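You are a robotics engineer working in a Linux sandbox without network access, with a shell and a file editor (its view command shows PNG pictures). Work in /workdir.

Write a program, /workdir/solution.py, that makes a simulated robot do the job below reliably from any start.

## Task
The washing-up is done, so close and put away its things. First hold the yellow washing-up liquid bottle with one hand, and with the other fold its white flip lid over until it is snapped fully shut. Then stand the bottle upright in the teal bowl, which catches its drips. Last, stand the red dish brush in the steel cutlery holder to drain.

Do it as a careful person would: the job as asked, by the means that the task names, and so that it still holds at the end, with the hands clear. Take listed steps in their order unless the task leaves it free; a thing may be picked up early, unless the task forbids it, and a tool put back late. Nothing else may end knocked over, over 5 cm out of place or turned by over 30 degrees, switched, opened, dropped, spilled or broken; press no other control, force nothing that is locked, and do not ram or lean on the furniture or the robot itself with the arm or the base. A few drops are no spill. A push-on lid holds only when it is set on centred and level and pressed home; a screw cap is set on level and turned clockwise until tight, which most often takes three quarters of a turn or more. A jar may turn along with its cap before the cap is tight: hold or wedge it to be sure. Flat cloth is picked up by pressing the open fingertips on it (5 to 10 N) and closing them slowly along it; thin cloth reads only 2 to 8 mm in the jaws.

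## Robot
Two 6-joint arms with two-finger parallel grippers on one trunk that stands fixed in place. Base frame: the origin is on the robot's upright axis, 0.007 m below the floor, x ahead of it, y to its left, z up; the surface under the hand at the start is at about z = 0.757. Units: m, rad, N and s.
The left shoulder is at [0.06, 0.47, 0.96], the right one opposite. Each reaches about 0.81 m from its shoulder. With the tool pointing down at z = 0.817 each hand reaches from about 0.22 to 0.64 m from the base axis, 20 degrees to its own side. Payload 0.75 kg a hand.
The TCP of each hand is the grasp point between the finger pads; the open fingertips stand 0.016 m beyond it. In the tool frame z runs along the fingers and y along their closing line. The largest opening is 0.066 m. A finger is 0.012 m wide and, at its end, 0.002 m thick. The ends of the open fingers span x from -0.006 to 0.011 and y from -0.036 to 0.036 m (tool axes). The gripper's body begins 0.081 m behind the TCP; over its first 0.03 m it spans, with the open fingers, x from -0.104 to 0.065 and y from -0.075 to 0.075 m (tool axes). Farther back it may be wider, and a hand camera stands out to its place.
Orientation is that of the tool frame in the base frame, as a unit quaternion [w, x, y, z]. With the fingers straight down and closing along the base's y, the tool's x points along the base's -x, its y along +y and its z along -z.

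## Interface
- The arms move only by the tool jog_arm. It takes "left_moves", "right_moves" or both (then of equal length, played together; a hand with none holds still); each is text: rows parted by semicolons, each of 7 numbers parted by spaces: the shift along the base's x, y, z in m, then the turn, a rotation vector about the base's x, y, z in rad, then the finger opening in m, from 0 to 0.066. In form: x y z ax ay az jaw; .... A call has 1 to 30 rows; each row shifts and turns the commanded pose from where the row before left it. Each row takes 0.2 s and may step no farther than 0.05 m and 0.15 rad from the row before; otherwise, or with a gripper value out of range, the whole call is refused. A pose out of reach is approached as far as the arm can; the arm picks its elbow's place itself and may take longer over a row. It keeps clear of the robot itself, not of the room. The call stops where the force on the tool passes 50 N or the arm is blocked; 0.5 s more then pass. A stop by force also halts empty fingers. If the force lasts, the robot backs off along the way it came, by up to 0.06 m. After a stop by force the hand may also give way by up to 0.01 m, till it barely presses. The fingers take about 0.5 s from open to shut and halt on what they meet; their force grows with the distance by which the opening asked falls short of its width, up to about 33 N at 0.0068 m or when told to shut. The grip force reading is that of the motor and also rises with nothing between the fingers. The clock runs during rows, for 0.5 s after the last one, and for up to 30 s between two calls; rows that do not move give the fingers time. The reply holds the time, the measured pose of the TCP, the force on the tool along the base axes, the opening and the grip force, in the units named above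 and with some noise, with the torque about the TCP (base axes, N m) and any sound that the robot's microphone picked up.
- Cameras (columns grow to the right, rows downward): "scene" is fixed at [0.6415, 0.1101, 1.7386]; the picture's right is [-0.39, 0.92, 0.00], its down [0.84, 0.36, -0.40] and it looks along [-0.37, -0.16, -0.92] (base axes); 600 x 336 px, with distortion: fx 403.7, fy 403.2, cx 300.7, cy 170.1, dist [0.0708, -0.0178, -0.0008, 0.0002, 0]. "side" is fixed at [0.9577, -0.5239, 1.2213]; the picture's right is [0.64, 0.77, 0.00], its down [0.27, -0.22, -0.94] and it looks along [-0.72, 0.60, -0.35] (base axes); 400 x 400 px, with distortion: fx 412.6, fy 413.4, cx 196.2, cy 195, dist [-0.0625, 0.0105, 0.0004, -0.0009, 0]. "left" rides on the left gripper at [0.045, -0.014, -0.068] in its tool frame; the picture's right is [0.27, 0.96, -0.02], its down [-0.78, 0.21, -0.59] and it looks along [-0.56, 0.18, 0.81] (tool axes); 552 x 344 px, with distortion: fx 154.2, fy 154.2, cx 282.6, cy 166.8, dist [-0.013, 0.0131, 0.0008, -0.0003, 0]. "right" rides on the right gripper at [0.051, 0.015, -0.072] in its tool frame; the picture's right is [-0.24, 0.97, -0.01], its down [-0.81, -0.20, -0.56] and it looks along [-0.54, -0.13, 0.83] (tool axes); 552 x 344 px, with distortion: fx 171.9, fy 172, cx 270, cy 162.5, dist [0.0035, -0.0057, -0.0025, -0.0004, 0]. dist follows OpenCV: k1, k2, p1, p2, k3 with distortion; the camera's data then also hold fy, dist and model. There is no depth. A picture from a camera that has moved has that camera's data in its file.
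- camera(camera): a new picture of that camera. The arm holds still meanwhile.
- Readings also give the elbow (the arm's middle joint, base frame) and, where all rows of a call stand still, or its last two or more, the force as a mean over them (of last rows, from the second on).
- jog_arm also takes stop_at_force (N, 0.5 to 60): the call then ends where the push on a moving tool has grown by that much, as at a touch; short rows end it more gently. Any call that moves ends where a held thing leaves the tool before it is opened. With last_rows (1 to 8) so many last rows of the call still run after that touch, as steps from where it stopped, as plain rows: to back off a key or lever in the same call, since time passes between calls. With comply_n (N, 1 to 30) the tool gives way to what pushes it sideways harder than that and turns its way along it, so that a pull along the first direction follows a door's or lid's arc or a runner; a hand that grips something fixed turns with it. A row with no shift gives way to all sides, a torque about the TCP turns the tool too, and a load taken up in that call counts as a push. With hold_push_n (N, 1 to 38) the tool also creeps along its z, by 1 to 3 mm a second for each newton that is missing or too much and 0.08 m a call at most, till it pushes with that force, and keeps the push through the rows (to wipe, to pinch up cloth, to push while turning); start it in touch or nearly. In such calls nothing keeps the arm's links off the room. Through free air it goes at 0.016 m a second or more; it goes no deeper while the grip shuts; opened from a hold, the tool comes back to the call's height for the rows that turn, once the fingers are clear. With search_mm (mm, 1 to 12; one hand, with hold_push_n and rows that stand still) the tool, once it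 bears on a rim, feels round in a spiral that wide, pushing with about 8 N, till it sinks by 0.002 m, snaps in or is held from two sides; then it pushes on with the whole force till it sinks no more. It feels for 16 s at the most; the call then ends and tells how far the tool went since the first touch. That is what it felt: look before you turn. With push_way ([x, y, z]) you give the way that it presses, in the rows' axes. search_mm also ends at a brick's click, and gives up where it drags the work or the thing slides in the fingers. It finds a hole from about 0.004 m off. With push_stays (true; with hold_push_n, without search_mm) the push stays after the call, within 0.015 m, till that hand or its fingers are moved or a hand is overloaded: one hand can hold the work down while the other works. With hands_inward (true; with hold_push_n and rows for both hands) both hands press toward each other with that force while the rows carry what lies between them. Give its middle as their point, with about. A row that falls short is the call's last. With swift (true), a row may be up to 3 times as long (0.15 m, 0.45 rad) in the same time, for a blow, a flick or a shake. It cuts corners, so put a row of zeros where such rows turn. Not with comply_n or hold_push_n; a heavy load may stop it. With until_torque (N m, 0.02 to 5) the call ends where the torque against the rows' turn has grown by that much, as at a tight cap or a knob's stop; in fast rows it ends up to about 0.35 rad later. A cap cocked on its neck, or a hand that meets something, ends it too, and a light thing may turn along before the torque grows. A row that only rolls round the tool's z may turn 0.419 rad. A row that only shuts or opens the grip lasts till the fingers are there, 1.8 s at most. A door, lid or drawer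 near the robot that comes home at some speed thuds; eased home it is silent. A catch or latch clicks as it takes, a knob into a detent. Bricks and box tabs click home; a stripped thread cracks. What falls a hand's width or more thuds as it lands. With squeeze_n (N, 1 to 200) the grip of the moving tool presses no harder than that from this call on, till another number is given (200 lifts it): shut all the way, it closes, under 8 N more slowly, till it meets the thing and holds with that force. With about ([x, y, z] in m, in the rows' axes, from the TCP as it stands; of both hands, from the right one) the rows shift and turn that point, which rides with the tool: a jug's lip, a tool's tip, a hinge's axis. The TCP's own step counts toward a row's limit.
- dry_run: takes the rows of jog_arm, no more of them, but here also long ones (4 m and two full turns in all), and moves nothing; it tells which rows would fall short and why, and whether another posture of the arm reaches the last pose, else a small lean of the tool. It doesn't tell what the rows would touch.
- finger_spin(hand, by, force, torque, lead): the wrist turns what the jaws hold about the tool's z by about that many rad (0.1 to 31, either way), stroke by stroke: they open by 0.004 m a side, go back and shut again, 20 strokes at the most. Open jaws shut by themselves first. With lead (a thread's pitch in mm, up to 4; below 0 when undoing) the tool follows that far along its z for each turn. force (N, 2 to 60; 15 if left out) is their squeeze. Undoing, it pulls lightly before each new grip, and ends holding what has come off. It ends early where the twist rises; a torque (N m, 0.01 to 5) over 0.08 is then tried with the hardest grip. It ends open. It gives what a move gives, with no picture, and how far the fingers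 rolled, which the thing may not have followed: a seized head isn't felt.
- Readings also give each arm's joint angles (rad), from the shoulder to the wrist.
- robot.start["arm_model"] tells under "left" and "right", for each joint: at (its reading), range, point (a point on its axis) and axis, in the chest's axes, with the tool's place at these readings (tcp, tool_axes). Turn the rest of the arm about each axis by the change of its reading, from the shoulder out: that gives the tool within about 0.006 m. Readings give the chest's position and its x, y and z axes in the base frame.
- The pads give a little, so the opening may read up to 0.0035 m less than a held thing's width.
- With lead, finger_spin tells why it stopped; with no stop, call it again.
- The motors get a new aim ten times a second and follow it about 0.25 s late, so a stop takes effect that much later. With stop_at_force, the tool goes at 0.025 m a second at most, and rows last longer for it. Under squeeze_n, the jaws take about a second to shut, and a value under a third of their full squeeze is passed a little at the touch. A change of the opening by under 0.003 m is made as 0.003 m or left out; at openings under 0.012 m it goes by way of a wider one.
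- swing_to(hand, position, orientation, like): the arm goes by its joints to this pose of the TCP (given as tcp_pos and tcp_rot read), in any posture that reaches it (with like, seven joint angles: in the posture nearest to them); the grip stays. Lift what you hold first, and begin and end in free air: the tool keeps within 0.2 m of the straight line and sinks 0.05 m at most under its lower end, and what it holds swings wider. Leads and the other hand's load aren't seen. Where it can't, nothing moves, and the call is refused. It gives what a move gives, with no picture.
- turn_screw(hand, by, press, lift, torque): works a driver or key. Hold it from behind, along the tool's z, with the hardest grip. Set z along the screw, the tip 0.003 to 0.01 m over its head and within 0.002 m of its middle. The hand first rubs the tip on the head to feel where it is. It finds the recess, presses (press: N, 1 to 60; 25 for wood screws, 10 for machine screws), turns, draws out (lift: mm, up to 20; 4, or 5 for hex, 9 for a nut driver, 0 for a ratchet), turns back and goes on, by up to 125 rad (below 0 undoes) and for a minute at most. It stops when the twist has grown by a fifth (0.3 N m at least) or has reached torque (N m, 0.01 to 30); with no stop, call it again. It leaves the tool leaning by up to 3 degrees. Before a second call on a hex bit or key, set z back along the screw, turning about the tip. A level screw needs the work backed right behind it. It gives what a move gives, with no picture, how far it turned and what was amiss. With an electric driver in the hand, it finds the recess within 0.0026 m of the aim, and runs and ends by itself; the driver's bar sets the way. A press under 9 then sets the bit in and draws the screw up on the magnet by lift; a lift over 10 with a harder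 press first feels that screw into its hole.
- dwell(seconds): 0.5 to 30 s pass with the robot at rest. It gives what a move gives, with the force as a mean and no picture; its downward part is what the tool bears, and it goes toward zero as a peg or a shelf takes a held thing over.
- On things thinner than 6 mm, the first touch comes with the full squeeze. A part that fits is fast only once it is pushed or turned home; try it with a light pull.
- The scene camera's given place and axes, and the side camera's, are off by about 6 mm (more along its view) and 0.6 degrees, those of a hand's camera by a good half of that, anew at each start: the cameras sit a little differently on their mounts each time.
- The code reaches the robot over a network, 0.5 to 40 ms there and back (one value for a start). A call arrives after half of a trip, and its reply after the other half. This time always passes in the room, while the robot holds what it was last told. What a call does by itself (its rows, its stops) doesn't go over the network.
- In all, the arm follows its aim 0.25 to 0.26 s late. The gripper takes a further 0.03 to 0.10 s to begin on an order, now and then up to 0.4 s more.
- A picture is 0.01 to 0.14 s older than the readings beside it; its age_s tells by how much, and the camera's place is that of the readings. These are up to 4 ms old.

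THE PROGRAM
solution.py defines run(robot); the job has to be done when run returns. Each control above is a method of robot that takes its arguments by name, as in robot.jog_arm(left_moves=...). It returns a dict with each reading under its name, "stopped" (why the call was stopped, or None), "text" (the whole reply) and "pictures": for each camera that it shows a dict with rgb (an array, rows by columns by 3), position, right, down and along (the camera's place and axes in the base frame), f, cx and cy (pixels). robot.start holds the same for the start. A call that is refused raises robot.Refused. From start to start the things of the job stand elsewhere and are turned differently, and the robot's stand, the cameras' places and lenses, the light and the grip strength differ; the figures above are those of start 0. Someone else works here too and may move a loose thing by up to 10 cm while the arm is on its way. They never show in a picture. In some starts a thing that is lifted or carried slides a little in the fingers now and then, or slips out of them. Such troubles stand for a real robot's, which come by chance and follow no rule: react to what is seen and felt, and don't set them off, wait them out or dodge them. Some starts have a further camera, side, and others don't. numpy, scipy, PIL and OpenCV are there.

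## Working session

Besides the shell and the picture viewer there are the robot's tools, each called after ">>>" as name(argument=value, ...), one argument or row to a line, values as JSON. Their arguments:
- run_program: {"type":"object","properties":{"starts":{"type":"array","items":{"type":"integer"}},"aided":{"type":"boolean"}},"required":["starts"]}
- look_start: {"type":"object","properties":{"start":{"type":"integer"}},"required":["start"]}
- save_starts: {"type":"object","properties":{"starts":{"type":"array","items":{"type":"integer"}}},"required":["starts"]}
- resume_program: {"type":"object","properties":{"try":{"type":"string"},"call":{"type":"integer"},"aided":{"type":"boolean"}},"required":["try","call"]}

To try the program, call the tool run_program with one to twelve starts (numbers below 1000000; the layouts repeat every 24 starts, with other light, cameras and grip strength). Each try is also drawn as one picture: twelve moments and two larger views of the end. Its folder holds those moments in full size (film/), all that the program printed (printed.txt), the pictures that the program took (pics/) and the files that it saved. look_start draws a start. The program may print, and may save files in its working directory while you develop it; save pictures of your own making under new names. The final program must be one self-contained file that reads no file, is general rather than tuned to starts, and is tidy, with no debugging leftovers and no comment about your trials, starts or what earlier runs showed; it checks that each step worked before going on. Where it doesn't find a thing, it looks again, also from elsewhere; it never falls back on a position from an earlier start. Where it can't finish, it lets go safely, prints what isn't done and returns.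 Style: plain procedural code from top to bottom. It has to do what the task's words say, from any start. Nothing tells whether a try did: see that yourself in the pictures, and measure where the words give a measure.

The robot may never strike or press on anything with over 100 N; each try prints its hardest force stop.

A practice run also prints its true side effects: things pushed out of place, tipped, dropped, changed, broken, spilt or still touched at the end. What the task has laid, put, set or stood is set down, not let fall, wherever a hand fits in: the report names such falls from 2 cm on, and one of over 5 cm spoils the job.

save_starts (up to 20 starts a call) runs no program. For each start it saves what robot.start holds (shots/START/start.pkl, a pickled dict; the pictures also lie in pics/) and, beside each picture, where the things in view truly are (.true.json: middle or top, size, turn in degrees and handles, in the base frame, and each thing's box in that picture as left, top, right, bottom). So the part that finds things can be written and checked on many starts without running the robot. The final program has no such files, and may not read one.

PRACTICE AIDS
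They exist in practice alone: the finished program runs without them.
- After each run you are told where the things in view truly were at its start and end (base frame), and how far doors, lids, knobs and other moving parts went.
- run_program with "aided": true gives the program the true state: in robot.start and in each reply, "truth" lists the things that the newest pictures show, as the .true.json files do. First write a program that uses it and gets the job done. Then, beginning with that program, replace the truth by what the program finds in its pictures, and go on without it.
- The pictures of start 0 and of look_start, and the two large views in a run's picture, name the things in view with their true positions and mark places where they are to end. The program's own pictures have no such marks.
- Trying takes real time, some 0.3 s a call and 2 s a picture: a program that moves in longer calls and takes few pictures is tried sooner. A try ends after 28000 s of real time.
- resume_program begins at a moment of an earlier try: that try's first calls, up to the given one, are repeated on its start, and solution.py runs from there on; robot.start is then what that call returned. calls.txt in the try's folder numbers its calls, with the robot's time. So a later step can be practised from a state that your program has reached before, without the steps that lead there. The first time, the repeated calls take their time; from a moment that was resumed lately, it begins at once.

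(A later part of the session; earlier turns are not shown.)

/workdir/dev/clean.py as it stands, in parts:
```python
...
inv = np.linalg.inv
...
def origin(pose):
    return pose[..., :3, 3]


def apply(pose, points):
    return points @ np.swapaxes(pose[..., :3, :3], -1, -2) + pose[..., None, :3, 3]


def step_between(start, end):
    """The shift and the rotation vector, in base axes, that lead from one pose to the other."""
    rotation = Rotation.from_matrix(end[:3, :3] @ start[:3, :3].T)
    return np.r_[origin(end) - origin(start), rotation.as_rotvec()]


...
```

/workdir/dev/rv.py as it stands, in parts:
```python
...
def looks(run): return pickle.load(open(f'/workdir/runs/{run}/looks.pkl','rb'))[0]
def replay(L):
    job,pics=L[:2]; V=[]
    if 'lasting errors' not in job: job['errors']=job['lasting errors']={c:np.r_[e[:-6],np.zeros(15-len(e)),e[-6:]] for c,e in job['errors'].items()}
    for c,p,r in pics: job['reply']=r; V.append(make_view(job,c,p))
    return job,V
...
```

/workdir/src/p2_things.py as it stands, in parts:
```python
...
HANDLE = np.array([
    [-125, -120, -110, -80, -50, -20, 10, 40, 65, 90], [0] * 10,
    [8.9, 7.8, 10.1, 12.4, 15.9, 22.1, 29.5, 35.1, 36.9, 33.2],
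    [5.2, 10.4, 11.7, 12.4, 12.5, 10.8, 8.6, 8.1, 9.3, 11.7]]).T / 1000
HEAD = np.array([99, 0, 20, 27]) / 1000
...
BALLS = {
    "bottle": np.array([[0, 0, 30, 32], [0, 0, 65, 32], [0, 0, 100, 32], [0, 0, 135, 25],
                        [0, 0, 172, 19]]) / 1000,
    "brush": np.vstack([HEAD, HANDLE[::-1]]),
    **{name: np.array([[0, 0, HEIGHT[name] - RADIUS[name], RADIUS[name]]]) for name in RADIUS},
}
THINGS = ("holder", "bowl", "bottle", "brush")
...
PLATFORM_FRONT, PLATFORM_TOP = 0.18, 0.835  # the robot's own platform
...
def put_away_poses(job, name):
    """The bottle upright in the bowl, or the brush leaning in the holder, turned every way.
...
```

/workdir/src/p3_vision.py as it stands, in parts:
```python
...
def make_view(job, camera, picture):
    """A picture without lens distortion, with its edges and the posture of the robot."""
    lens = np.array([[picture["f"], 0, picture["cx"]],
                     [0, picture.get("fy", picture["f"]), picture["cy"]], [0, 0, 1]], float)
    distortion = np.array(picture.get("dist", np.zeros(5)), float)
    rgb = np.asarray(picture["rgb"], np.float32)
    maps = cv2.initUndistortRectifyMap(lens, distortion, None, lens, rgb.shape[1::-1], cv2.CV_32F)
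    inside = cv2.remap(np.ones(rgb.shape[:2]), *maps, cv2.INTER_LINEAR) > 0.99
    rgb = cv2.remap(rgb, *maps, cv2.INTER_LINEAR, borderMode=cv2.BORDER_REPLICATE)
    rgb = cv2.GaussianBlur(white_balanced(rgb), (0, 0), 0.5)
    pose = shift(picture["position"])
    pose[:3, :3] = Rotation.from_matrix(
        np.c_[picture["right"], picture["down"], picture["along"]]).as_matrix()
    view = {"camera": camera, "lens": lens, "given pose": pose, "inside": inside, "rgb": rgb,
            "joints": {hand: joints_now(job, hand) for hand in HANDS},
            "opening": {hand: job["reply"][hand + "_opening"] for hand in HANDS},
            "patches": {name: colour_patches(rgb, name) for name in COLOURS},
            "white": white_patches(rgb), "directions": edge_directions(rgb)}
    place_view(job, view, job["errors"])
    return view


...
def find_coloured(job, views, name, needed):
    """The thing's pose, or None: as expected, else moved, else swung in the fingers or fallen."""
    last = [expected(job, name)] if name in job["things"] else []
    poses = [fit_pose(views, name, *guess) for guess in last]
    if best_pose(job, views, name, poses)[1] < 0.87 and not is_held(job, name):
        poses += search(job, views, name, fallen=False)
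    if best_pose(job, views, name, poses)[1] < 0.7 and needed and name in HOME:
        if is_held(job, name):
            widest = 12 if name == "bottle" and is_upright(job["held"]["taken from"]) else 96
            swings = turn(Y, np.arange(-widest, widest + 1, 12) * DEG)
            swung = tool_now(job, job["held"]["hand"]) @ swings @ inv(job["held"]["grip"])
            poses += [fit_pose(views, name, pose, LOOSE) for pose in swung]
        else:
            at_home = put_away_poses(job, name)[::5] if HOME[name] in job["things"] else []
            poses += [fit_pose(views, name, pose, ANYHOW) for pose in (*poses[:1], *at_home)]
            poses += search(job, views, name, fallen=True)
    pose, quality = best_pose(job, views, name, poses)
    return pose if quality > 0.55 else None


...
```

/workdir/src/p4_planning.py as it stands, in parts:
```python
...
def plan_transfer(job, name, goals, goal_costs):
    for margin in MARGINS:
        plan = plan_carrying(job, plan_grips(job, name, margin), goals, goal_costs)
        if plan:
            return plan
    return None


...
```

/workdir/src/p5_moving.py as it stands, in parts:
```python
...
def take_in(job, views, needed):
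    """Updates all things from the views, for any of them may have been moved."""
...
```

```bash
cd /workdir; cat src/p4_*.py
```

```text
# ---------------------------------------------------------------- planning

WORK_MIDDLE = np.array([0.42, 0.0, 0.82])  # where both hands reach well
# Room to leave around things, as ample as can be, and the opening that goes with each.
MARGINS = (0.02, 0.008, 0.001)
JAWS = {"bottle": (OPEN, OPEN, 0.048), "brush": (0.045, 0.045, 0.036)}


def headroom(job, balls, ignored, margin):
    """How far each ball is above the counter, the platform or the thing that stands below it.

    To the sides of the job's things and beyond them, other dishes are taken to stand.
    """
    columns = {"shoulders": np.array([(*SHOULDER[hand][:2], 0.91, 0.09) for hand in HANDS])}
    for name, pose in job["things"].items():
        columns[name] = thing_balls(job, name, pose)
    things = np.vstack([columns[name] for name in job["things"]] + [np.r_[WORK_MIDDLE, 0]])
    _, right = np.min(things[:, :2] - things[:, 3:], 0) - 0.045
    far, left = np.max(things[:, :2] + things[:, 3:], 0) + 0.045
    x, y, z, radius = np.moveaxis(balls, -1, 0)
    outside = np.max([x - far, y - left, right - y], 0) + radius > 0
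    ground = np.maximum(job["counter"] + outside * DISHES_HEIGHT,
                        (x - radius < PLATFORM_FRONT + margin) * (PLATFORM_TOP + margin))
    columns.pop(ignored, None)
    for column_x, column_y, column_z, width in np.vstack(list(columns.values())):
        over = np.hypot(x - column_x, y - column_y) < radius + width + margin
        ground = np.maximum(ground, over * (column_z + width + margin))
    return z - radius - ground


def gap_between(balls, others):
    """For each set of balls, the least gap to the other balls."""
    distances = norm(balls[..., None, :3] - others[:, :3], axis=-1)
    return (distances - balls[..., 3:] - others[:, 3]).min((-2, -1))


def resting_arm(job, hand):
    return arm_balls(job, hand, joints_now(job, hand), job["jaw"][hand])


def postures(job, plan, tools):
    """The joints for these tool poses and how awkward each is (infinite where it can't be).

    A plan names the hand, the bend of its wrist, its opening, the thing that it may touch and
    the margin to keep from all else.
    """
    joints, possible = solve_joints(job, plan["hand"], tools, plan["bend"])
    ahead, sideways, upward = np.moveaxis(tools[..., :3, 2], -1, 0)
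    possible &= abs(joints[..., 4]) > 0.22  # a straight wrist can't follow a path
    possible &= joints[..., 2] > 0.85  # in a stretched arm, friction reads as a great force
    possible &= (ahead > 0.25) | (upward < -0.6)  # a low wrist stays on the robot's side
    balls = arm_balls(job, plan["hand"], joints[possible], plan["jaw"])
    gaps = gap_between(balls, resting_arm(job, OTHER[plan["hand"]]))
    heights = headroom(job, balls, plan["name"], plan["margin"]).min(-1)
    possible[possible] = (heights > 0) & (gaps > max(plan["margin"], 0.02))
    cost = (1.5 * sideways**2 + 3 * np.maximum(-ahead, 0)
            + 4 * np.maximum(0.45 - abs(joints[..., 4]), 0)
            + np.sum(np.maximum(abs(joints[..., [3, 5]]) - 1.5, 0), -1) / 2
            + 12 * np.maximum(1.2 - joints[..., 2], 0) + 2 * np.maximum(joints[..., 2] - 2.55, 0))
    return joints, np.where(possible, cost, np.inf)


def can_follow(job, plan, path):
    joints, cost = postures(job, plan, path)
    return np.isfinite(cost).all() and abs(np.diff(joints, axis=0)).max() < 0.35


def way_in(tool):
    """Corners of the way to a grip: down from above, then forward along the fingers."""
    behind = tool @ shift(-0.07 * Z)
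    return shift(0.07 * Z) @ behind, behind, tool


def grips(name, pose):
    """Tool poses in the thing's own frame, each with how much less it is to be preferred."""
    if name == "bottle" and not is_upright(pose):
        end, tilt, lean = grid([0, 180], range(-60, 61, 15), [-22, 0, 22]).T * DEG
        on_cap = shift(origin(pose @ shift(CAP * Z))) @ turn(Z, bearing(pose[:3, 2]))
        tools = on_cap @ turn(X, lean) @ aim(end, np.pi / 2 + tilt) @ shift([-0.003, 0, 0.002])
        return inv(pose) @ tools, 2 * abs(tilt) + 3 * abs(lean)
    if name == "bottle":
        heading, pitch = grid(np.arange(0, 360, 8), [0, 10, 18]).T * DEG
        poses = shift(NECK * Z) @ aim(heading, pitch) @ shift([-0.003, 0, 0.002])
        return poses, 3 * abs(pitch - 10 * DEG)
    place, end, tilt, lean, depth = grid([3, 4, 5, 7], [0, 180], range(-45, 46, 15),
                                         range(0, 360, 15), [4, 9]).T
    poses = (shift(HANDLE[place, :3]) @ turn(X, lean * DEG) @ aim(end * DEG, (90 + tilt) * DEG)
             @ shift(np.outer(depth, -0.001 * Z) - 0.003 * X))
    return poses, abs(place - 4.5) + abs(tilt) / 20 + abs(np.sin(2 * lean * DEG)) + depth / 5


def plan_grips(job, name, margin):
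    """Yields every way in which a hand can take the thing where it is."""
    poses, costs = grips(name, job["things"][name])
    tools = job["things"][name] @ poses
    for failed in job["failed grips"]:
        costs = costs + 5 * (unlikeness(tools, failed) < 0.6)
    for hand, bend in product(HANDS, (1, -1)):
        plan = {"hand": hand, "bend": bend, "name": name, "margin": margin,
                "jaw": JAWS[name][MARGINS.index(margin)]}
        joints, awkward = postures(job, plan, tools)
        for i in np.flatnonzero(np.isfinite(awkward)):
            if can_follow(job, plan, line(*way_in(tools[i]))):
                yield {**plan, "grip": poses[i], "joints": joints[i], "cost": costs[i] + awkward[i]}


def carrying_path(job, plan, goal):
    """Tool poses that lift the thing no higher than needed and end above the goal."""
    name, grip = plan["name"], plan["grip"]
    tools = line(job["things"][name] @ grip, goal @ grip)
    balls = np.concatenate([thing_balls(job, name, tools @ inv(grip)),
                            hand_balls(job, plan["hand"], tools, plan["jaw"])], 1)
    if name == "brush":  # it may swing head down in the fingers
        hanging = placed_balls(shift(origin(tools)), np.array([[0, 0, -0.14, HEAD[3]]]))
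        balls = np.hstack([balls, hanging])
    needed = np.maximum(0.012 - headroom(job, balls, name, 0.028).min(1), 0)
    needed = np.minimum(np.maximum.accumulate(needed), np.maximum.accumulate(needed[::-1])[::-1])
    apart = abs(np.subtract.outer(*[np.arange(len(tools))] * 2))
    lift = np.max(needed - 0.02 * np.maximum(apart - 1, 0), 1)
    lifted = shift(np.outer(lift, Z)) @ tools
    return np.concatenate([line(tools[0], lifted[0]), lifted[1:]])


def plan_carrying(job, plans, goals, goal_costs):
    """The easiest pair of a grip and a goal for which the whole way is free, or None."""
    options = []
    for plan in plans:
        joints, awkward = postures(job, plan, goals @ plan["grip"])
        costs = plan["cost"] + goal_costs + awkward + 0.2 * abs(joints - plan["joints"]).sum(1)
        options += [(costs[i], plan, goals[i]) for i in np.flatnonzero(np.isfinite(costs))]
    for _, plan, goal in sorted(options, key=lambda option: option[0])[:1000]:
        path = carrying_path(job, plan, goal)
        down_and_out = line(path[-1], *way_in(goal @ plan["grip"])[::-1])
        if can_follow(job, plan, np.concatenate([path, down_and_out])):
            return {**plan, "goal": goal, "path": path}
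    return None


def plan_transfer(job, name, goals, goal_costs):
    for margin in MARGINS:
        plan = plan_carrying(job, plan_grips(job, name, margin), goals, goal_costs)
        if plan:
            return plan
    return None


def plan_raising(job):
    """A grip on the fallen bottle's cap and the arc that raises it about its foot, or None.

    Where the arm's reach calls for it, the bottle spins and its cap pivots between the fingers.
    """
    bottle, parts = job["things"]["bottle"], np.linspace(0, 1, 25)
    axis = np.cross(bottle[:3, 2], Z)
    rising = stepped(bottle, np.r_[-0.015 * Z, axis / norm(axis) * np.arccos(bottle[2, 2])], parts)
    turns = sorted(grid(range(-135, 136, 45), range(-120, 121, 30)) * DEG, key=norm)
    for margin in MARGINS:
        plans = sorted(plan_grips(job, "bottle", margin), key=lambda plan: plan["cost"])
        for (spin, pivot), plan in product(turns, plans[:20]):
            path = rising @ turn(Z, spin * parts) @ plan["grip"] @ turn(Y, pivot * parts)
            if can_follow(job, plan, np.concatenate([path, line(*way_in(path[-1])[::-1])])):
                return {**plan, "goal": rising[-1] @ turn(Z, spin), "path": path}
    return None


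def folding_way(bottle, heading, pitch):
    """Corners for the shut fingertips: in under the open lid and with it round the hinge."""
    angles = np.array([45, -3, -5, 20, 50, 80, 110, 135, 148]) * DEG
    radii = np.array([110, 70, 40, 30, 28, 28, 28, 30, 34]) / 1000
    tips = HINGE + np.c_[radii * np.cos(angles), 0 * radii, radii * np.sin(angles)]
    return shift(apply(bottle, tips)) @ aim(heading, pitch) @ shift([-0.003, 0, -0.012])


def plan_pushes(job, hand):
    """Yields the ways in which this hand can fold the lid, with all that its arm sweeps."""
    bottle = job["things"]["bottle"]
    plan = {"hand": hand, "bend": 1, "name": "bottle", "jaw": 0.0, "margin": MARGINS[0]}
    for slant, pitch in grid([0, -12, 12, -24, 24, -35, 35, -45, 45], [48, 38]) * DEG:
        angles = bearing(-bottle[:3, 0]) + slant, pitch
        path = line(*folding_way(bottle, *angles))
        if can_follow(job, plan, path):
            joints, awkward = postures(job, plan, path)
            yield {**plan, "angles": angles, "cost": awkward.max() / 2 + 3 * slant**2 - pitch,
                   "sweep": np.vstack(arm_balls(job, hand, joints[::-2], 0.0))}


def plan_folding(job):
    """A hold for one hand and a push for the other that keep clear of each other, or None."""
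    pushes = {hand: list(plan_pushes(job, hand)) for hand in HANDS}
    for margin in MARGINS[:2] if any(pushes.values()) else ():
        pairs = [(hold, push) for hold in plan_grips(job, "bottle", margin)
                 for push in pushes[OTHER[hold["hand"]]]]
        for hold, push in sorted(pairs, key=lambda pair: pair[0]["cost"] + pair[1]["cost"]):
            balls = arm_balls(job, hold["hand"], hold["joints"], 0.03)
            all_but_fingertips = balls[balls[:, 3] > 0.015]
            if gap_between(all_but_fingertips, push["sweep"]) > 0.025:
                return hold, push
    return None


def handier_poses(job, name):
    """Free places near the thing, rated by reach, room and where an open lid would point."""
    place = np.r_[middle(name, job["things"][name])[:2], job["counter"]]
    length, swerve, heading = grid([0, 0.04, 0.08, 0.13, 0.19], range(-60, 61, 30),
                                   range(0, 360, 15)).T
    inward = turn(Z, bearing(WORK_MIDDLE - place) + swerve * DEG)[:, :3, 0]
    poses = shift(place + length[:, None] * inward) @ turn(Z, heading * DEG)
    to_shoulders = np.array([SHOULDER[hand] - origin(poses) for hand in HANDS])
    reach = norm(to_shoulders[..., :2], axis=-1).max(0)
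    costs = 20 * abs(length - 0.04) + 60 * np.maximum(reach - 0.66, 0)
    if not job["shut"]:
        costs += 5 * np.maximum(abs(wrap(bearing(to_shoulders) - heading * DEG)).min(0), 15 * DEG)
    balls = thing_balls(job, name, poses)
    cramped = [headroom(job, balls, name, room).min(1) < -0.01 for room in (0.012, 0.04, 0.07)]
    free = ~cramped[0] & ((length > 0) | (swerve == 0))
    return poses[free], (costs + 2 * sum(cramped))[free]
```

```bash
cd /workdir; grep -n "" runs/019_start106/calls.txt | sed -n 150,160p | cut -c1-1200; ls runs/019_start106/film; cat dev/sm.sh; cat dev/rv.py | head -40
```

```text
150:150 202.6 s dwell
151:151 202.7 s camera
152:152 204.9 s swing_to
153:153 205.9 s dwell
154:154 205.9 s camera
155:155 208.0 s swing_to
156:156 209.0 s dwell
157:157 209.0 s camera
158:158 211.2 s swing_to
159:159 212.2 s dwell
160:160 212.2 s camera
00_0s.png
01_32s.png
02_60s.png
03_88s.png
04_108s.png
05_138s.png
06_160s.png
07_200s.png
08_245s.png
09_324s.png
10_366s.png
11_411s.png
cd /workdir; for d in runs/$1_*; do echo "== $d"; grep -E 'PLAN brush|!!|Trace|Error' $d/trace.txt | cut -c1-150; grep LOOK $d/trace.txt | tail -3 | grep -oE 'bru.* lid' | tr '\n' ' '; echo; done
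import sys
from common import *
from clean import *
np.set_printoptions(suppress=True,precision=2,linewidth=200)
def looks(run): return pickle.load(open(f'/workdir/runs/{run}/looks.pkl','rb'))[0]
def replay(L):
    job,pics=L[:2]; V=[]
    if 'lasting errors' not in job: job['errors']=job['lasting errors']={c:np.r_[e[:-6],np.zeros(15-len(e)),e[-6:]] for c,e in job['errors'].items()}
    for c,p,r in pics: job['reply']=r; V.append(make_view(job,c,p))
    return job,V
def draw(job,v,zoom=None,name=None):
    im=np.clip(v['rgb'],0,255).astype(np.uint8)[:,:,::-1].copy()
    cv2.drawContours(im,cv2.findContours((~v['clear']).astype(np.uint8),cv2.RETR_LIST,1)[0],-1,(255,0,255),1)
    k=1;o=np.zeros(2)
    if zoom is not None:
        u,sc=project(v,np.array([zoom[0]])); k=170/(sc[0]*zoom[1]); o=170-k*u[0]
        if k<0.8: k=1;o=np.zeros(2)
        else: im=cv2.warpAffine(im,np.c_[np.eye(2)*k,o],(340,340),flags=cv2.INTER_CUBIC)
    for n,P in job['things'].items():
        for part in PARTS[n]+([apply(lid_pose(np.eye(4),job['lid']),solid((-3,17,17),(3,17,17)))] if n=='bottle' else []):
            if apply(inv(v['pose'])@P,part)[:,2].min()>0: cv2.polylines(im,[cv2.convexHull(np.round((project(v,apply(P,part))[0]*k+o)*16).astype(np.int32))],True,(255,0,0),1,cv2.LINE_AA,4)
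    if name in COLOURS:
        for u in match_outline(v,name,job['things'][name],2.8)[1]: cv2.circle(im,tuple((u*k+o).round().astype(int).tolist()),1,(0,0,255) if name!='brush' else (0,255,0),-1)
    return im
if __name__=='__main__':
    ims=[]
    for a in sys.argv[1:]:
        run,i,n=a.split(':'); job,V=replay(looks(run)[int(i)]); take_in(job,V,())
        if n in COLOURS: print(a,*agreement(job,V,n,job['things'][n]))
        ims+=[draw(job,v,(middle(n,job['things'][n]),0.17) if n else None,n) for v in (V if len(V)<4 else [V[0],V[4],V[8]])]
    sheet(ims,'/workdir/pics/a.png',3,(460,300))
```

View /workdir/runs/019_start106/film.png

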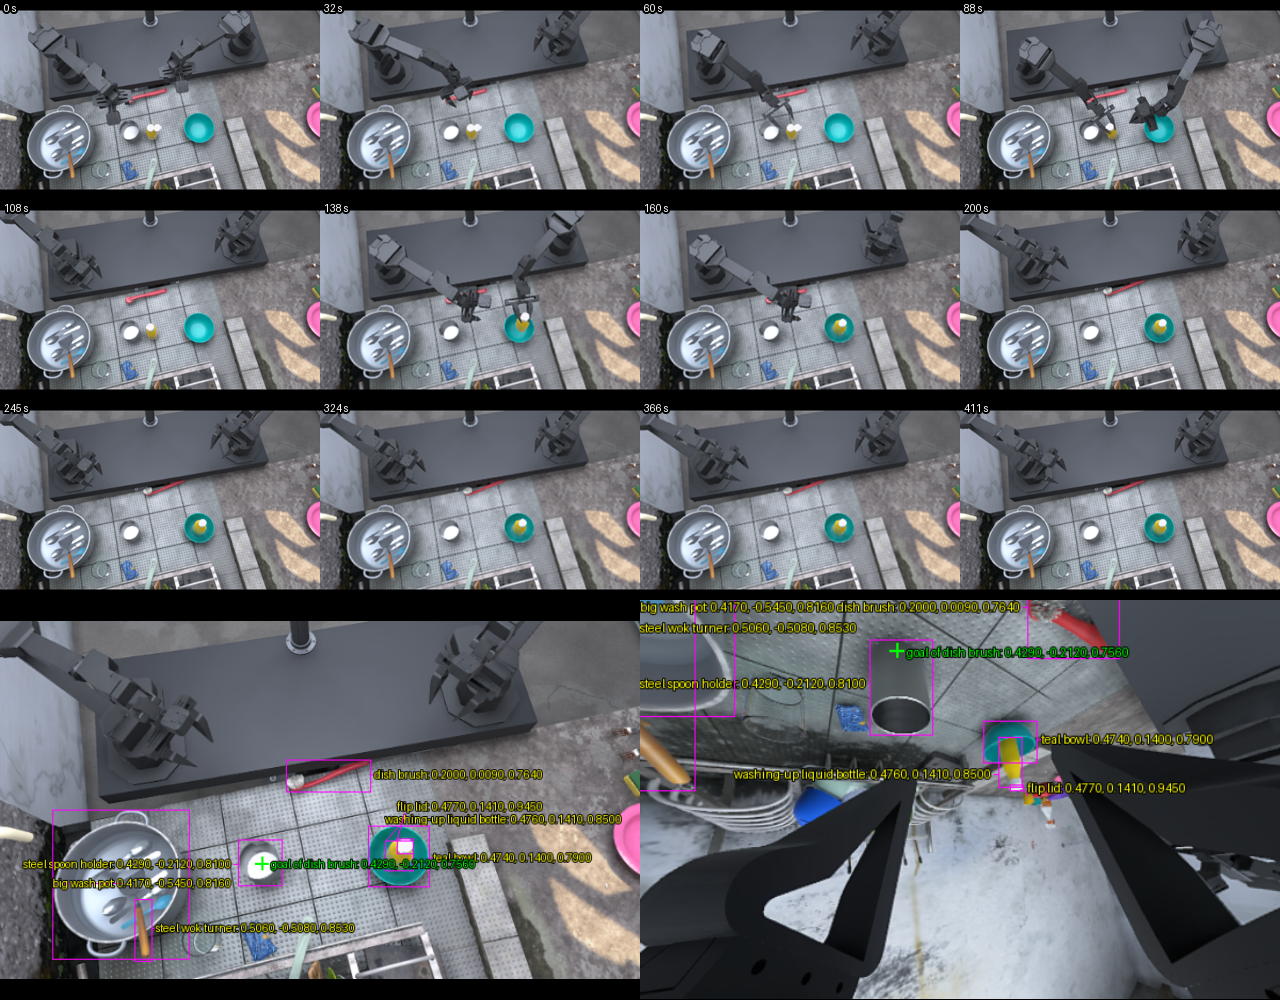

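```bash
cd /workdir/dev; cat > t30.py <<'E'
from rv import *
L=looks('019_start106')
job,V=replay(L[10]); 
job['robot']=None
take_in(job,V,THINGS)
plan=plan_transfer(job,'brush',put_away_poses(job,'brush'),0)
print(plan['margin'],plan['grip'])
print(job['things']['brush']@plan['grip'])
for i,p in enumerate(plan['path']):
    b=p@inv(plan['grip'])
    print(i,origin(p)*1000,p[:3,2],'brush x',b[:3,0], 'ends',apply(b,BALLS['brush'][[0,-1],:3]).ravel()*1000)
print(HANDLE,HEAD,PLATFORM_FRONT,PLATFORM_TOP)
E
python3 t30.py; grep -h "jaw [lr] 0.0 " ../runs/019_*/trace.txt | awk '$5>25 && $4>0.004' | tr '\n' ';'; cat ../src/p1_*.py | sed -n 1,200p
```

```text
0.001 [[ 1.   -0.   -0.   -0.02]
 [-0.   -0.97 -0.26  0.  ]
 [-0.    0.26 -0.97  0.03]
 [ 0.    0.    0.    1.  ]]
[[ 0.12 -0.96 -0.26  0.23]
 [-0.99 -0.12 -0.03 -0.08]
 [-0.    0.26 -0.97  0.78]
 [ 0.    0.    0.    1.  ]]
0 [227.23 -79.5  778.05] [-0.26 -0.03 -0.97] brush x [ 0.12 -0.99 -0.  ] ends [ 240.92 -200.73  772.08  213.91   21.63  760.99]
1 [227.23 -79.5  792.71] [-0.26 -0.03 -0.97] brush x [ 0.12 -0.99 -0.  ] ends [ 240.92 -200.73  786.74  213.91   21.63  775.65]
2 [227.23 -79.5  807.38] [-0.26 -0.03 -0.97] brush x [ 0.12 -0.99 -0.  ] ends [ 240.92 -200.73  801.41  213.91   21.63  790.32]
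3 [227.23 -79.5  822.04] [-0.26 -0.03 -0.97] brush x [ 0.12 -0.99 -0.  ] ends [ 240.92 -200.73  816.07  213.91   21.63  804.98]
4 [227.23 -79.5  836.7 ] [-0.26 -0.03 -0.97] brush x [ 0.12 -0.99 -0.  ] ends [ 240.92 -200.73  830.74  213.91   21.63  819.65]
5 [227.23 -79.5  851.37] [-0.26 -0.03 -0.97] brush x [ 0.12 -0.99 -0.  ] ends [ 240.92 -200.73  845.4   213.91   21.63  834.31]
6 [227.23 -79.5  866.03] [-0.26 -0.03 -0.97] brush x [ 0.12 -0.99 -0.  ] ends [ 240.92 -200.73  860.06  213.91   21.63  848.97]
7 [227.23 -79.5  880.7 ] [-0.26 -0.03 -0.97] brush x [ 0.12 -0.99 -0.  ] ends [ 240.92 -200.73  874.73  213.91   21.63  863.64]
8 [227.23 -79.5  895.36] [-0.26 -0.03 -0.97] brush x [ 0.12 -0.99 -0.  ] ends [ 240.92 -200.73  889.39  213.91   21.63  878.3 ]
9 [227.23 -79.5  910.02] [-0.26 -0.03 -0.97] brush x [ 0.12 -0.99 -0.  ] ends [ 240.92 -200.73  904.06  213.91   21.63  892.97]
10 [227.23 -79.5  924.69] [-0.26 -0.03 -0.97] brush x [ 0.12 -0.99 -0.  ] ends [ 240.92 -200.73  918.72  213.91   21.63  907.63]
11 [227.23 -79.5  939.35] [-0.26 -0.03 -0.97] brush x [ 0.12 -0.99 -0.  ] ends [ 240.92 -200.73  933.38  213.91   21.63  922.29]
12 [227.23 -79.5  954.02] [-0.26 -0.03 -0.97] brush x [ 0.12 -0.99 -0.  ] ends [ 240.92 -200.73  948.05  213.91   21.63  936.96]
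13 [227.23 -79.5  968.68] [-0.26 -0.03 -0.97] brush x [ 0.12 -0.99 -0.  ] ends [ 240.92 -200.73  962.71  213.91   21.63  951.62]
14 [227.23 -79.5  983.34] [-0.26 -0.03 -0.97] brush x [ 0.12 -0.99 -0.  ] ends [ 240.92 -200.73  977.37  213.91   21.63  966.29]
15 [227.23 -79.5  998.01] [-0.26 -0.03 -0.97] brush x [ 0.12 -0.99 -0.  ] ends [ 240.92 -200.73  992.04  213.91   21.63  980.95]
16 [ 227.23  -79.5  1012.67] [-0.26 -0.03 -0.97] brush x [ 0.12 -0.99 -0.  ] ends [ 240.92 -200.73 1006.7   213.91   21.63  995.61]
17 [ 227.23  -79.5  1027.34] [-0.26 -0.03 -0.97] brush x [ 0.12 -0.99 -0.  ] ends [ 240.92 -200.73 1021.37  213.91   21.63 1010.28]
18 [ 227.23  -79.5  1042.  ] [-0.26 -0.03 -0.97] brush x [ 0.12 -0.99 -0.  ] ends [ 240.92 -200.73 1036.03  213.91   21.63 1024.94]
19 [ 233.07  -82.05 1045.06] [-0.22 -0.   -0.98] brush x [ 0.08 -1.   -0.01] ends [ 242.22 -203.62 1037.41  224.4    19.8  1029.35]
20 [ 238.91  -84.6  1045.06] [-0.18  0.02 -0.98] brush x [ 0.04 -1.   -0.03] ends [ 243.59 -206.29 1035.55  234.86   17.76 1030.89]
21 [ 244.74  -87.16 1028.12] [-0.14  0.04 -0.99] brush x [ 0.   -1.   -0.05] ends [ 245.04 -208.76 1016.57  245.27   15.51 1015.69]
22 [ 250.58  -89.71 1014.95] [-0.1   0.07 -0.99] brush x [-0.03 -1.   -0.06] ends [ 246.57 -211.02 1001.19  255.62   13.05 1004.43]
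23 [ 256.41  -92.26 1018.01] [-0.06  0.09 -0.99] brush x [-0.07 -0.99 -0.08] ends [ 248.21 -213.07 1001.89  265.89   10.38 1009.58]
24 [ 262.25  -94.82 1021.08] [-0.01  0.11 -0.99] brush x [-0.1  -0.99 -0.1 ] ends [ 249.97 -214.91 1002.43  276.06    7.49 1014.9 ]
25 [ 268.08  -97.37 1024.14] [ 0.03  0.12 -0.99] brush x [-0.14 -0.98 -0.13] ends [ 251.87 -216.55 1002.83  286.12    4.4  1020.38]
26 [ 273.92  -99.92 1027.2 ] [ 0.07  0.14 -0.99] brush x [-0.17 -0.97 -0.15] ends [ 253.91 -217.99 1003.09  296.06    1.09 1026.02]
27 [ 279.76 -102.48 1030.26] [ 0.12  0.15 -0.98] brush x [-0.2  -0.96 -0.17] ends [ 256.11 -219.23 1003.23  305.86   -2.42 1031.8 ]
28 [ 285.59 -105.03 1033.32] [ 0.16  0.16 -0.97] brush x [-0.23 -0.95 -0.2 ] ends [ 258.49 -220.28 1003.25  315.51   -6.13 1037.71]
29 [ 291.43 -107.58 1036.38] [ 0.21  0.17 -0.96] brush x [-0.26 -0.94 -0.23] ends [ 261.05 -221.14 1003.17  325.    -10.04 1043.75]
30 [ 297.26 -110.14 1039.44] [ 0.25  0.18 -0.95] brush x [-0.29 -0.92 -0.25] ends [ 263.81 -221.82 1003.    334.31  -14.14 1049.9 ]
31 [ 303.1  -112.69 1042.51] [ 0.3   0.19 -0.94] brush x [-0.32 -0.91 -0.28] ends [ 266.77 -222.32 1002.74  343.43  -18.44 1056.16]
32 [ 308.93 -115.24 1045.57] [ 0.34  0.19 -0.92] brush x [-0.34 -0.89 -0.31] ends [ 269.95 -222.66 1002.41  352.35  -22.91 1062.51]
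33 [ 314.77 -117.8  1048.63] [ 0.38  0.19 -0.9 ] brush x [-0.36 -0.87 -0.34] ends [ 273.36 -222.84 1002.02  361.06  -27.57 1068.94]
34 [ 320.6  -120.35 1051.69] [ 0.43  0.19 -0.88] brush x [-0.38 -0.85 -0.37] ends [ 277.   -222.86 1001.59  369.55  -32.39 1075.44]
35 [ 326.44 -122.9  1054.75] [ 0.47  0.19 -0.86] brush x [-0.4  -0.83 -0.4 ] ends [ 280.88 -222.74 1001.11  377.8   -37.37 1082.01]
36 [ 332.28 -125.46 1057.81] [ 0.51  0.18 -0.84] brush x [-0.42 -0.8  -0.43] ends [ 285.01 -222.49 1000.62  385.82  -42.51 1088.61]
37 [ 338.11 -128.01 1060.87] [ 0.55  0.18 -0.82] brush x [-0.43 -0.78 -0.46] ends [ 289.39 -222.11 1000.11  393.6   -47.79 1095.26]
38 [ 343.95 -130.56 1063.94] [ 0.59  0.17 -0.79] brush x [-0.44 -0.75 -0.49] ends [ 294.04 -221.61  999.6   401.12  -53.2  1101.92]
39 [ 349.78 -133.12 1067.  ] [ 0.63  0.16 -0.76] brush x [-0.45 -0.73 -0.52] ends [ 298.94 -221.02  999.1   408.39  -58.74 1108.6 ]
40 [ 355.62 -135.67 1070.06] [ 0.66  0.15 -0.74] brush x [-0.46 -0.7  -0.55] ends [ 304.11 -220.32  998.63  415.39  -64.4  1115.27]
41 [ 361.45 -138.22 1073.12] [ 0.7   0.13 -0.71] brush x [-0.46 -0.67 -0.58] ends [ 309.55 -219.55  998.2   422.13  -70.16 1121.93]
42 [ 367.29 -140.78 1076.18] [ 0.73  0.12 -0.68] brush x [-0.46 -0.64 -0.61] ends [ 315.26 -218.7   997.81  428.59  -76.01 1128.56]
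43 [ 373.13 -143.33 1076.18] [ 0.76  0.1  -0.65] brush x [-0.46 -0.61 -0.64] ends [ 321.24 -217.79  994.43  434.79  -81.95 1132.09]
44 [ 378.96 -145.88 1076.18] [ 0.79  0.08 -0.61] brush x [-0.46 -0.58 -0.67] ends [ 327.49 -216.84  991.11  440.71  -87.95 1135.57]
45 [ 384.8  -148.44 1076.18] [ 0.81  0.06 -0.58] brush x [-0.46 -0.55 -0.7 ] ends [ 334.01 -215.85  987.88  446.36  -94.01 1138.99]
46 [ 390.63 -150.99 1076.18] [ 0.84  0.04 -0.55] brush x [-0.45 -0.52 -0.72] ends [ 340.79 -214.84  984.75  451.73 -100.12 1142.33]
47 [ 396.47 -153.54 1076.18] [ 0.86  0.01 -0.51] brush x [-0.44 -0.49 -0.75] ends [ 347.84 -213.81  981.72  456.84 -106.27 1145.58]
48 [ 402.3  -156.1  1076.18] [ 0.88 -0.01 -0.48] brush x [-0.43 -0.46 -0.78] ends [ 355.14 -212.79  978.8   461.67 -112.43 1148.74]
49 [ 408.14 -158.65 1076.18] [ 0.89 -0.04 -0.44] brush x [-0.42 -0.43 -0.8 ] ends [ 362.7  -211.77  976.01  466.24 -118.61 1151.79]
50 [ 413.98 -161.2  1076.18] [ 0.91 -0.07 -0.41] brush x [-0.4  -0.4  -0.82] ends [ 370.51 -210.79  973.36  470.55 -124.78 1154.72]
51 [ 419.81 -163.75 1076.18] [ 0.92 -0.1  -0.38] brush x [-0.38 -0.37 -0.85] ends [ 378.55 -209.84  970.85  474.6  -130.94 1157.53]
52 [ 425.65 -166.31 1076.18] [ 0.93 -0.13 -0.34] brush x [-0.36 -0.34 -0.87] ends [ 386.83 -208.94  968.49  478.41 -137.07 1160.19]
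53 [ 431.48 -168.86 1076.18] [ 0.94 -0.16 -0.31] brush x [-0.34 -0.31 -0.89] ends [ 395.34 -208.1   966.3   481.97 -143.16 1162.71]
54 [ 437.32 -171.41 1076.18] [ 0.94 -0.19 -0.27] brush x [-0.32 -0.28 -0.91] ends [ 404.06 -207.33  964.27  485.29 -149.2  1165.07]
55 [ 443.15 -173.97 1076.18] [ 0.94 -0.22 -0.24] brush x [-0.29 -0.25 -0.92] ends [ 412.99 -206.65  962.42  488.39 -155.18 1167.27]
56 [ 448.99 -176.52 1076.18] [ 0.94 -0.26 -0.21] brush x [-0.27 -0.23 -0.94] ends [ 422.11 -206.07  960.75  491.28 -161.08 1169.29]
57 [ 454.83 -179.07 1076.18] [ 0.94 -0.29 -0.17] brush x [-0.24 -0.2  -0.95] ends [ 431.42 -205.58  959.26  493.95 -166.89 1171.14]
[[-0.12  0.    0.01  0.01]
 [-0.12  0.    0.01  0.01]
 [-0.11  0.    0.01  0.01]
 [-0.08  0.    0.01  0.01]
 [-0.05  0.    0.02  0.01]
 [-0.02  0.    0.02  0.01]
 [ 0.01  0.    0.03  0.01]
 [ 0.04  0.    0.04  0.01]
 [ 0.07  0.    0.04  0.01]
 [ 0.09  0.    0.03  0.01]] [0.1  0.   0.02 0.03] 0.18 0.835
  jaw r 0.0 0.0208 32.7;  jaw r 0.0 0.024 27.1;  jaw l 0.0 0.0242 33.0;  jaw r 0.0 0.0241 32.9;  jaw r 0.0 0.0215 33.7;  jaw r 0.0 0.0235 30.3;  jaw r 0.0 0.0239 32.5;  jaw r 0.0 0.0195 26.3;  jaw r 0.0 0.0209 32.8;"""Shuts the washing-up liquid, stands it in the bowl and stands the brush in the cutlery holder.

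Poses are 4 x 4 matrices in the base frame; most helpers also take stacks of them.
All that is known about the robot and the counter is kept in the dict `job`.
"""
from contextlib import suppress
from itertools import product

import cv2
import numpy as np
from scipy import ndimage
from scipy.spatial.transform import Rotation

X, Y, Z = np.eye(3)
DEG = np.pi / 180
inv = np.linalg.inv
norm = np.linalg.norm


# ---------------------------------------------------------------- geometry

def shift(offset):
    offset = np.asarray(offset, float)
    pose = np.tile(np.eye(4), offset.shape[:-1] + (1, 1))
    pose[..., :3, 3] = offset
    return pose


def turn(axis, angle=1.0):
    vector = np.multiply.outer(angle, axis)
    pose = shift(0 * vector)
    matrices = Rotation.from_rotvec(vector.reshape(-1, 3)).as_matrix()
    pose[..., :3, :3] = matrices.reshape(vector.shape + (3,))
    return pose


def origin(pose):
    return pose[..., :3, 3]


def apply(pose, points):
    return points @ np.swapaxes(pose[..., :3, :3], -1, -2) + pose[..., None, :3, 3]


def step_between(start, end):
    """The shift and the rotation vector, in base axes, that lead from one pose to the other."""
    rotation = Rotation.from_matrix(end[:3, :3] @ start[:3, :3].T)
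    return np.r_[origin(end) - origin(start), rotation.as_rotvec()]


def distance_between(pose, other):
    return norm(origin(pose) - origin(other))


def unlikeness(poses, other):
    """How much poses differ from another: 1 for a shift of 0.1 m or a turn of about 40 degrees."""
    return norm((poses - other) * [1, 1, 1, 10], axis=(-2, -1))


def is_upright(pose):
    return pose[2, 2] > np.cos(20 * DEG)


def stepped(pose, step, part=1.0):
    place = origin(pose) + np.multiply.outer(part, step[:3])
    return shift(place) @ turn(step[3:], part) @ shift(-origin(pose)) @ pose


def line(*corners):
    """Closely spaced poses along straight lines through the given ones."""
    poses = [corners[0][None]]
    for start, end in zip(corners, corners[1:]):
        step = step_between(start, end)
        count = int(max(norm(step[:3]) / 0.015, norm(step[3:]) / 0.06)) + 1
        poses.append(stepped(start, step, np.arange(1, count + 1) / count))
    return np.concatenate(poses)


def wrap(angle):
    return (angle + np.pi) % (2 * np.pi) - np.pi


def bearing(vector):
    return np.arctan2(vector[..., 1], vector[..., 0])


def aim(heading, pitch, roll=0.0):
    """The tool pointing along a heading and pitched down; at no roll its camera is underneath."""
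    return turn(Z, heading) @ turn(Y, pitch + np.pi / 2) @ turn(Z, roll)


# ---------------------------------------------------------------- the arms

HANDS = ("left", "right")
CAMERAS = ("scene", *HANDS)
OTHER = {"left": "right", "right": "left"}
SHOULDER = {"left": np.array([0.06, 0.47, 0.96]), "right": np.array([0.06, -0.47, 0.96])}
JOINT_SENSE = {"left": np.array([-1, 1, 1, -1, 1, -1]), "right": np.ones(6)}
JOINT_LOW = np.array([-3.0, -1.75, 0.1, -2.95, -1.75, -2.95])
JOINT_HIGH = np.array([3.0, 1.2, 3.05, 2.95, 2.12, 2.95])
UPPER_ARM = np.array([0.05955, 0.0, 0.3])
FOREARM = 0.3
HAND_LENGTH = 0.1997
OPEN = 0.066


def elbow_pose(hand, joints):
    upper = shift(SHOULDER[hand]) @ turn(Z, joints[..., 0]) @ turn(Y, joints[..., 1])
    return upper @ shift(UPPER_ARM) @ turn(Y, joints[..., 2] - np.pi / 2)


def read_pose(hand, joints):
    """The tool's pose as the motors read it."""
    wrist = turn(X, joints[..., 3]) @ turn(Y, joints[..., 4]) @ turn(X, joints[..., 5])
    hand_end = shift(HAND_LENGTH * X) @ turn(Y, np.pi / 2)
    return elbow_pose(hand, joints) @ shift(FOREARM * X) @ wrist @ hand_end


def true_pose(errors, hand, joints):
    """The tool's pose, given the errors of the six joints' readings and of the shoulder's place."""
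    return shift(errors[hand][6:9]) @ read_pose(hand, joints + errors[hand][:6])


def solve_joints(job, hand, tool, bend):
    """Joint readings that truly put the tool there, with the wrist bent down (1) or up (-1).

    Also tells which of the poses are within reach.
    """
    errors = job["errors"][hand]
    wrist = origin(tool) - HAND_LENGTH * tool[..., :3, 2] - SHOULDER[hand] - errors[6:9]
    upper = norm(UPPER_ARM)
    distance = norm(wrist, axis=-1)
    span = np.clip(distance, 0.1, upper + FOREARM - 0.004)
    rise = np.arcsin(wrist[..., 2] / distance)
    at_shoulder = np.arccos((upper**2 + span**2 - FOREARM**2) / (2 * upper * span))
    slope = np.arccos((FOREARM**2 + span**2 - upper**2) / (2 * FOREARM * span)) - rise
    lean = np.arctan2(UPPER_ARM[2], UPPER_ARM[0]) - rise - at_shoulder
    rest = turn(Y, -slope) @ turn(Z, -bearing(wrist)) @ tool @ turn(Y, -np.pi / 2)
    joints = np.stack([
        bearing(wrist), lean, slope + np.pi / 2 - lean,
        np.arctan2(bend * rest[..., 1, 0], -bend * rest[..., 2, 0]),
        bend * np.arccos(np.clip(rest[..., 0, 0], -1, 1)),
        np.arctan2(bend * rest[..., 0, 1], bend * rest[..., 0, 2])], axis=-1) - errors[:6]
    return joints, (span == distance) & np.all((JOINT_LOW < joints) & (joints < JOINT_HIGH), -1)


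def joints_now(job, hand):
    return np.delete(job["reply"][hand + "_joint angles"], 2) * JOINT_SENSE[hand]


def tool_now(job, hand):
    return true_pose(job["errors"], hand, joints_now(job, hand))
```

```bash
cd /workdir/dev; cat > t31.py <<'E'
from rv import *
import glob,os,re
for d in sorted(glob.glob('/workdir/runs/01[3-9]_*')):
    try: L=looks(os.path.basename(d))
    except Exception as e: continue
    last=None
    for i,l in enumerate(L):
        job=l[0]; h=job.get('held')
        if h and h['name']=='brush':
            g0=inv(h['taken from'])@h['path'][0]
            key=round(float(g0[0,3]*1e6))
            if key==last: continue
            last=key
            try:
                j,V=replay(l); before=j['held']['grip'].copy(); take_in(j,V,('brush',)); g=j['held']['grip']
            except Exception as e: print(d,e); continue
            s=step_between(inv(before),inv(g))
            lean=np.degrees(np.arcsin(before[2,1])); tilt=np.degrees(np.arcsin(before[0,2]))
            print(os.path.basename(d),i,'grip',(origin(before)*1000).round(),'lean %.0f tilt %.0f'%(lean,tilt),'o %.4f'%j['reply'][h['hand']+'_opening'],'now',(origin(g)*1000).round(),'turn',np.degrees(s[3:]).round())
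E
timeout 550 python3 t31.py 2>&1 | tail -70; sed -n '/^def hand_balls/,/^def arm_balls/p' ../src/p*.py; grep -n "HANDLE\b" -A4 ../src/p2*.py | head -40
```

```text
013_start14 13 grip [-47.  -0.  20.] lean -0 tilt 0 o 0.0238 now [-47.   1.  21.] turn [-5.  0. -1.]
013_start18 13 grip [-47.   0.  20.] lean -0 tilt 0 o 0.0239 now [-47.  -1.  21.] turn [-1.  0.  0.]
013_start20 13 grip [-53.   0.  20.] lean 0 tilt -0 o 0.0236 now [-48.  -0.  24.] turn [-2.  1. -0.]
013_start21 19 grip [-54.  -0.  19.] lean -0 tilt 15 o 0.0240 now [-55.   2.  22.] turn [ 5. -1.  0.]
013_start22 21 grip [-47.   0.  20.] lean 0 tilt 0 o 0.0239 now [-51.  -3.  20.] turn [-3.  1.  0.]
013_start23 20 grip [-47.  -2.  25.] lean 15 tilt 0 o 0.0249 now [-49.  -3.  25.] turn [-0.  3.  1.]
013_start29 17 grip [-47.   0.  20.] lean 0 tilt 0 o 0.0237 now [-45.  -1.  21.] turn [-3. -0.  1.]
014_start24 21 grip [-19.   0.  32.] lean -0 tilt 15 o 0.0211 now [-19.  -0.  32.] turn [-0.  0. -0.]
014_start26 16 grip [-23.   2.  31.] lean 15 tilt -0 o 0.0214 now [-28.   4.  35.] turn [ 3. -3. -2.]
014_start30 19 grip [-18.  -1.  27.] lean 15 tilt 15 o 0.0211 now [-20.  -1.  28.] turn [-1.  1.  1.]
014_start33 16 grip [-47.   2.  25.] lean -15 tilt 0 o 0.0245 now [-45.   3.  26.] turn [-3.  3. -2.]
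014_start34 21 grip [-23.   5.  30.] lean 30 tilt -0 o 0.0190 now [-23.   6.  27.] turn [16. -2. -6.]
014_start35 16 grip [-17.   0.  26.] lean -0 tilt 0 o 0.0215 now [-14.  -1.  29.] turn [-0.  7. -1.]
014_start36 13 grip [-53.  -0.  20.] lean -0 tilt -0 o 0.0236 now [-55.   1.  24.] turn [ 3. -0. -0.]
014_start37 13 grip [-17.   0.  26.] lean 0 tilt 0 o 0.0209 now [-16.  -0.  24.] turn [2. 0. 1.]
014_start47 19 grip [-47.   0.  20.] lean -0 tilt 0 o 0.0236 now [-47.  -1.  19.] turn [7. 1. 1.]
017_start34 27 grip [-23.   6.  16.] lean 45 tilt -0 o 0.0197 now [-20.   4.  17.] turn [-2. -0. -1.]
018_start27 20 grip [-47.   0.  20.] lean 0 tilt 0 o 0.0238 now [-48.  -2.  21.] turn [ 2. -0.  0.]
018_start44 19 grip [-53.  -0.  20.] lean 0 tilt -0 o 0.0242 now [-53.   2.  22.] turn [ 8. -0. -2.]
019_start100 21 grip [-23.   1.  26.] lean 15 tilt -0 o 0.0211 now [-22.   3.  34.] turn [  6. -16.  -1.]
019_start101 13 grip [-47.  -0.  20.] lean -0 tilt 0 o 0.0240 now [-46.   1.  24.] turn [ 0.  9. -0.]
019_start104 13 grip [-47.   2.  25.] lean -15 tilt 0 o 0.0242 now [-46.   3.  25.] turn [-4. -0. -1.]
019_start105 16 grip [-47.   2.  25.] lean -15 tilt 0 o 0.0240 now [-59.   1.  24.] turn [ 1. -0. -1.]
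019_start109 16 grip [-17.   0.  26.] lean -0 tilt 0 o 0.0212 now [-22.  -1.  28.] turn [ 3. 11.  0.]
019_start110 16 grip [-47.   0.  20.] lean 0 tilt 0 o 0.0235 now [-46.   0.  20.] turn [-5.  4. -1.]
019_start113 13 grip [-17.   0.  26.] lean 0 tilt 0 o 0.0212 now [-21.   0.  28.] turn [2. 1. 0.]
019_start115 16 grip [-48.   0.  21.] lean -0 tilt 15 o 0.0239 now [-49.   1.  23.] turn [-4.  0.  0.]
019_start118 13 grip [-17.   0.  26.] lean -0 tilt 0 o 0.0195 now [-20.  -1.  26.] turn [6. 1. 1.]
019_start97 16 grip [-18.  -1.  27.] lean 15 tilt 15 o 0.0216 now [-18.  -3.  26.] turn [1. 1. 0.]
019_start98 13 grip [-23.   1.  26.] lean 15 tilt -0 o 0.0209 now [-22.   2.  28.] turn [ 6.  0. -2.]
def hand_balls(job, hand, tool, opening):
    """Balls that cover the fingers, the gripper's body, the wrist and the camera."""
    finger = zip([11, 2, -9, -22, -39, -62], [6, 8, 10, 13, 19, 22])
    balls = [(3, side * (500 * opening + r - 3), z, r) for z, r in finger for side in (-1, 1)]
    balls += [(x, y, -92, 20) for x in (-15, 15) for y in (-60, 60)]
    balls += [(0, 0, -115, 36), (0, 0, -160, 38), (0, 0, -200, 38), (-55, 0, -112, 28),
              (-88, 0, -112, 32), (*(1000 * job["lens"][hand] - 10 * Z), 23)]
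    return placed_balls(tool, np.array(balls) / 1000)


def arm_balls(job, hand, joints, opening):
11:HANDLE = np.array([
12-    [-125, -120, -110, -80, -50, -20, 10, 40, 65, 90], [0] * 10,
13-    [8.9, 7.8, 10.1, 12.4, 15.9, 22.1, 29.5, 35.1, 36.9, 33.2],
14-    [5.2, 10.4, 11.7, 12.4, 12.5, 10.8, 8.6, 8.1, 9.3, 11.7]]).T / 1000
15-HEAD = np.array([99, 0, 20, 27]) / 1000
16:HANDLE_RINGS = [ball[:3] + ball[3] * solid((0, 750, 1000))[::2, ::-1] for ball in HANDLE]
17-CIRCLE = solid((0, 1000, 1000))
18-UNIT_BALL = solid((-900, 450, 450), (-350, 950, 950), (350, 950, 950), (900, 450, 450))[::3]
19-
20-# The convex parts that make up each thing's outline, from the middle of its underside.
--
24:    "brush": [np.vstack(HANDLE_RINGS[i:i + 3]) for i in range(len(HANDLE) - 2)]
25-    + [solid((26.7, 20.4, 20.4), (34.7, 20.4, 20.4), (41.7, 10, 10)) + 0.0973 * X],
26-    "holder": [solid((0, 48, 48), (115, 50, 50))],
27-}
28-MIDDLE = {name: shift(np.vstack(parts).mean(0)) for name, parts in PARTS.items()}
--
34:    "brush": np.vstack([HEAD, HANDLE[::-1]]),
35-    **{name: np.array([[0, 0, HEIGHT[name] - RADIUS[name], RADIUS[name]]]) for name in RADIUS},
36-}
37-THINGS = ("holder", "bowl", "bottle", "brush")
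38-HOME = {"bottle": "bowl", "brush": "holder"}
--
90:    chord = HEAD - HANDLE[6]
91:    head_down = turn(Y, np.arctan2(chord[2], chord[0]) + np.pi / 2) @ shift(-HANDLE[6, :3])
92-    on_rim = centred @ shift([RADIUS[home] - 0.016, 0, HEIGHT[home]]) @ turn(Y, 17 * DEG)
93-    return np.vstack([on_rim @ turn(Z, roll * DEG) @ head_down for roll in (0, 90, -90)])
94-
95-
```

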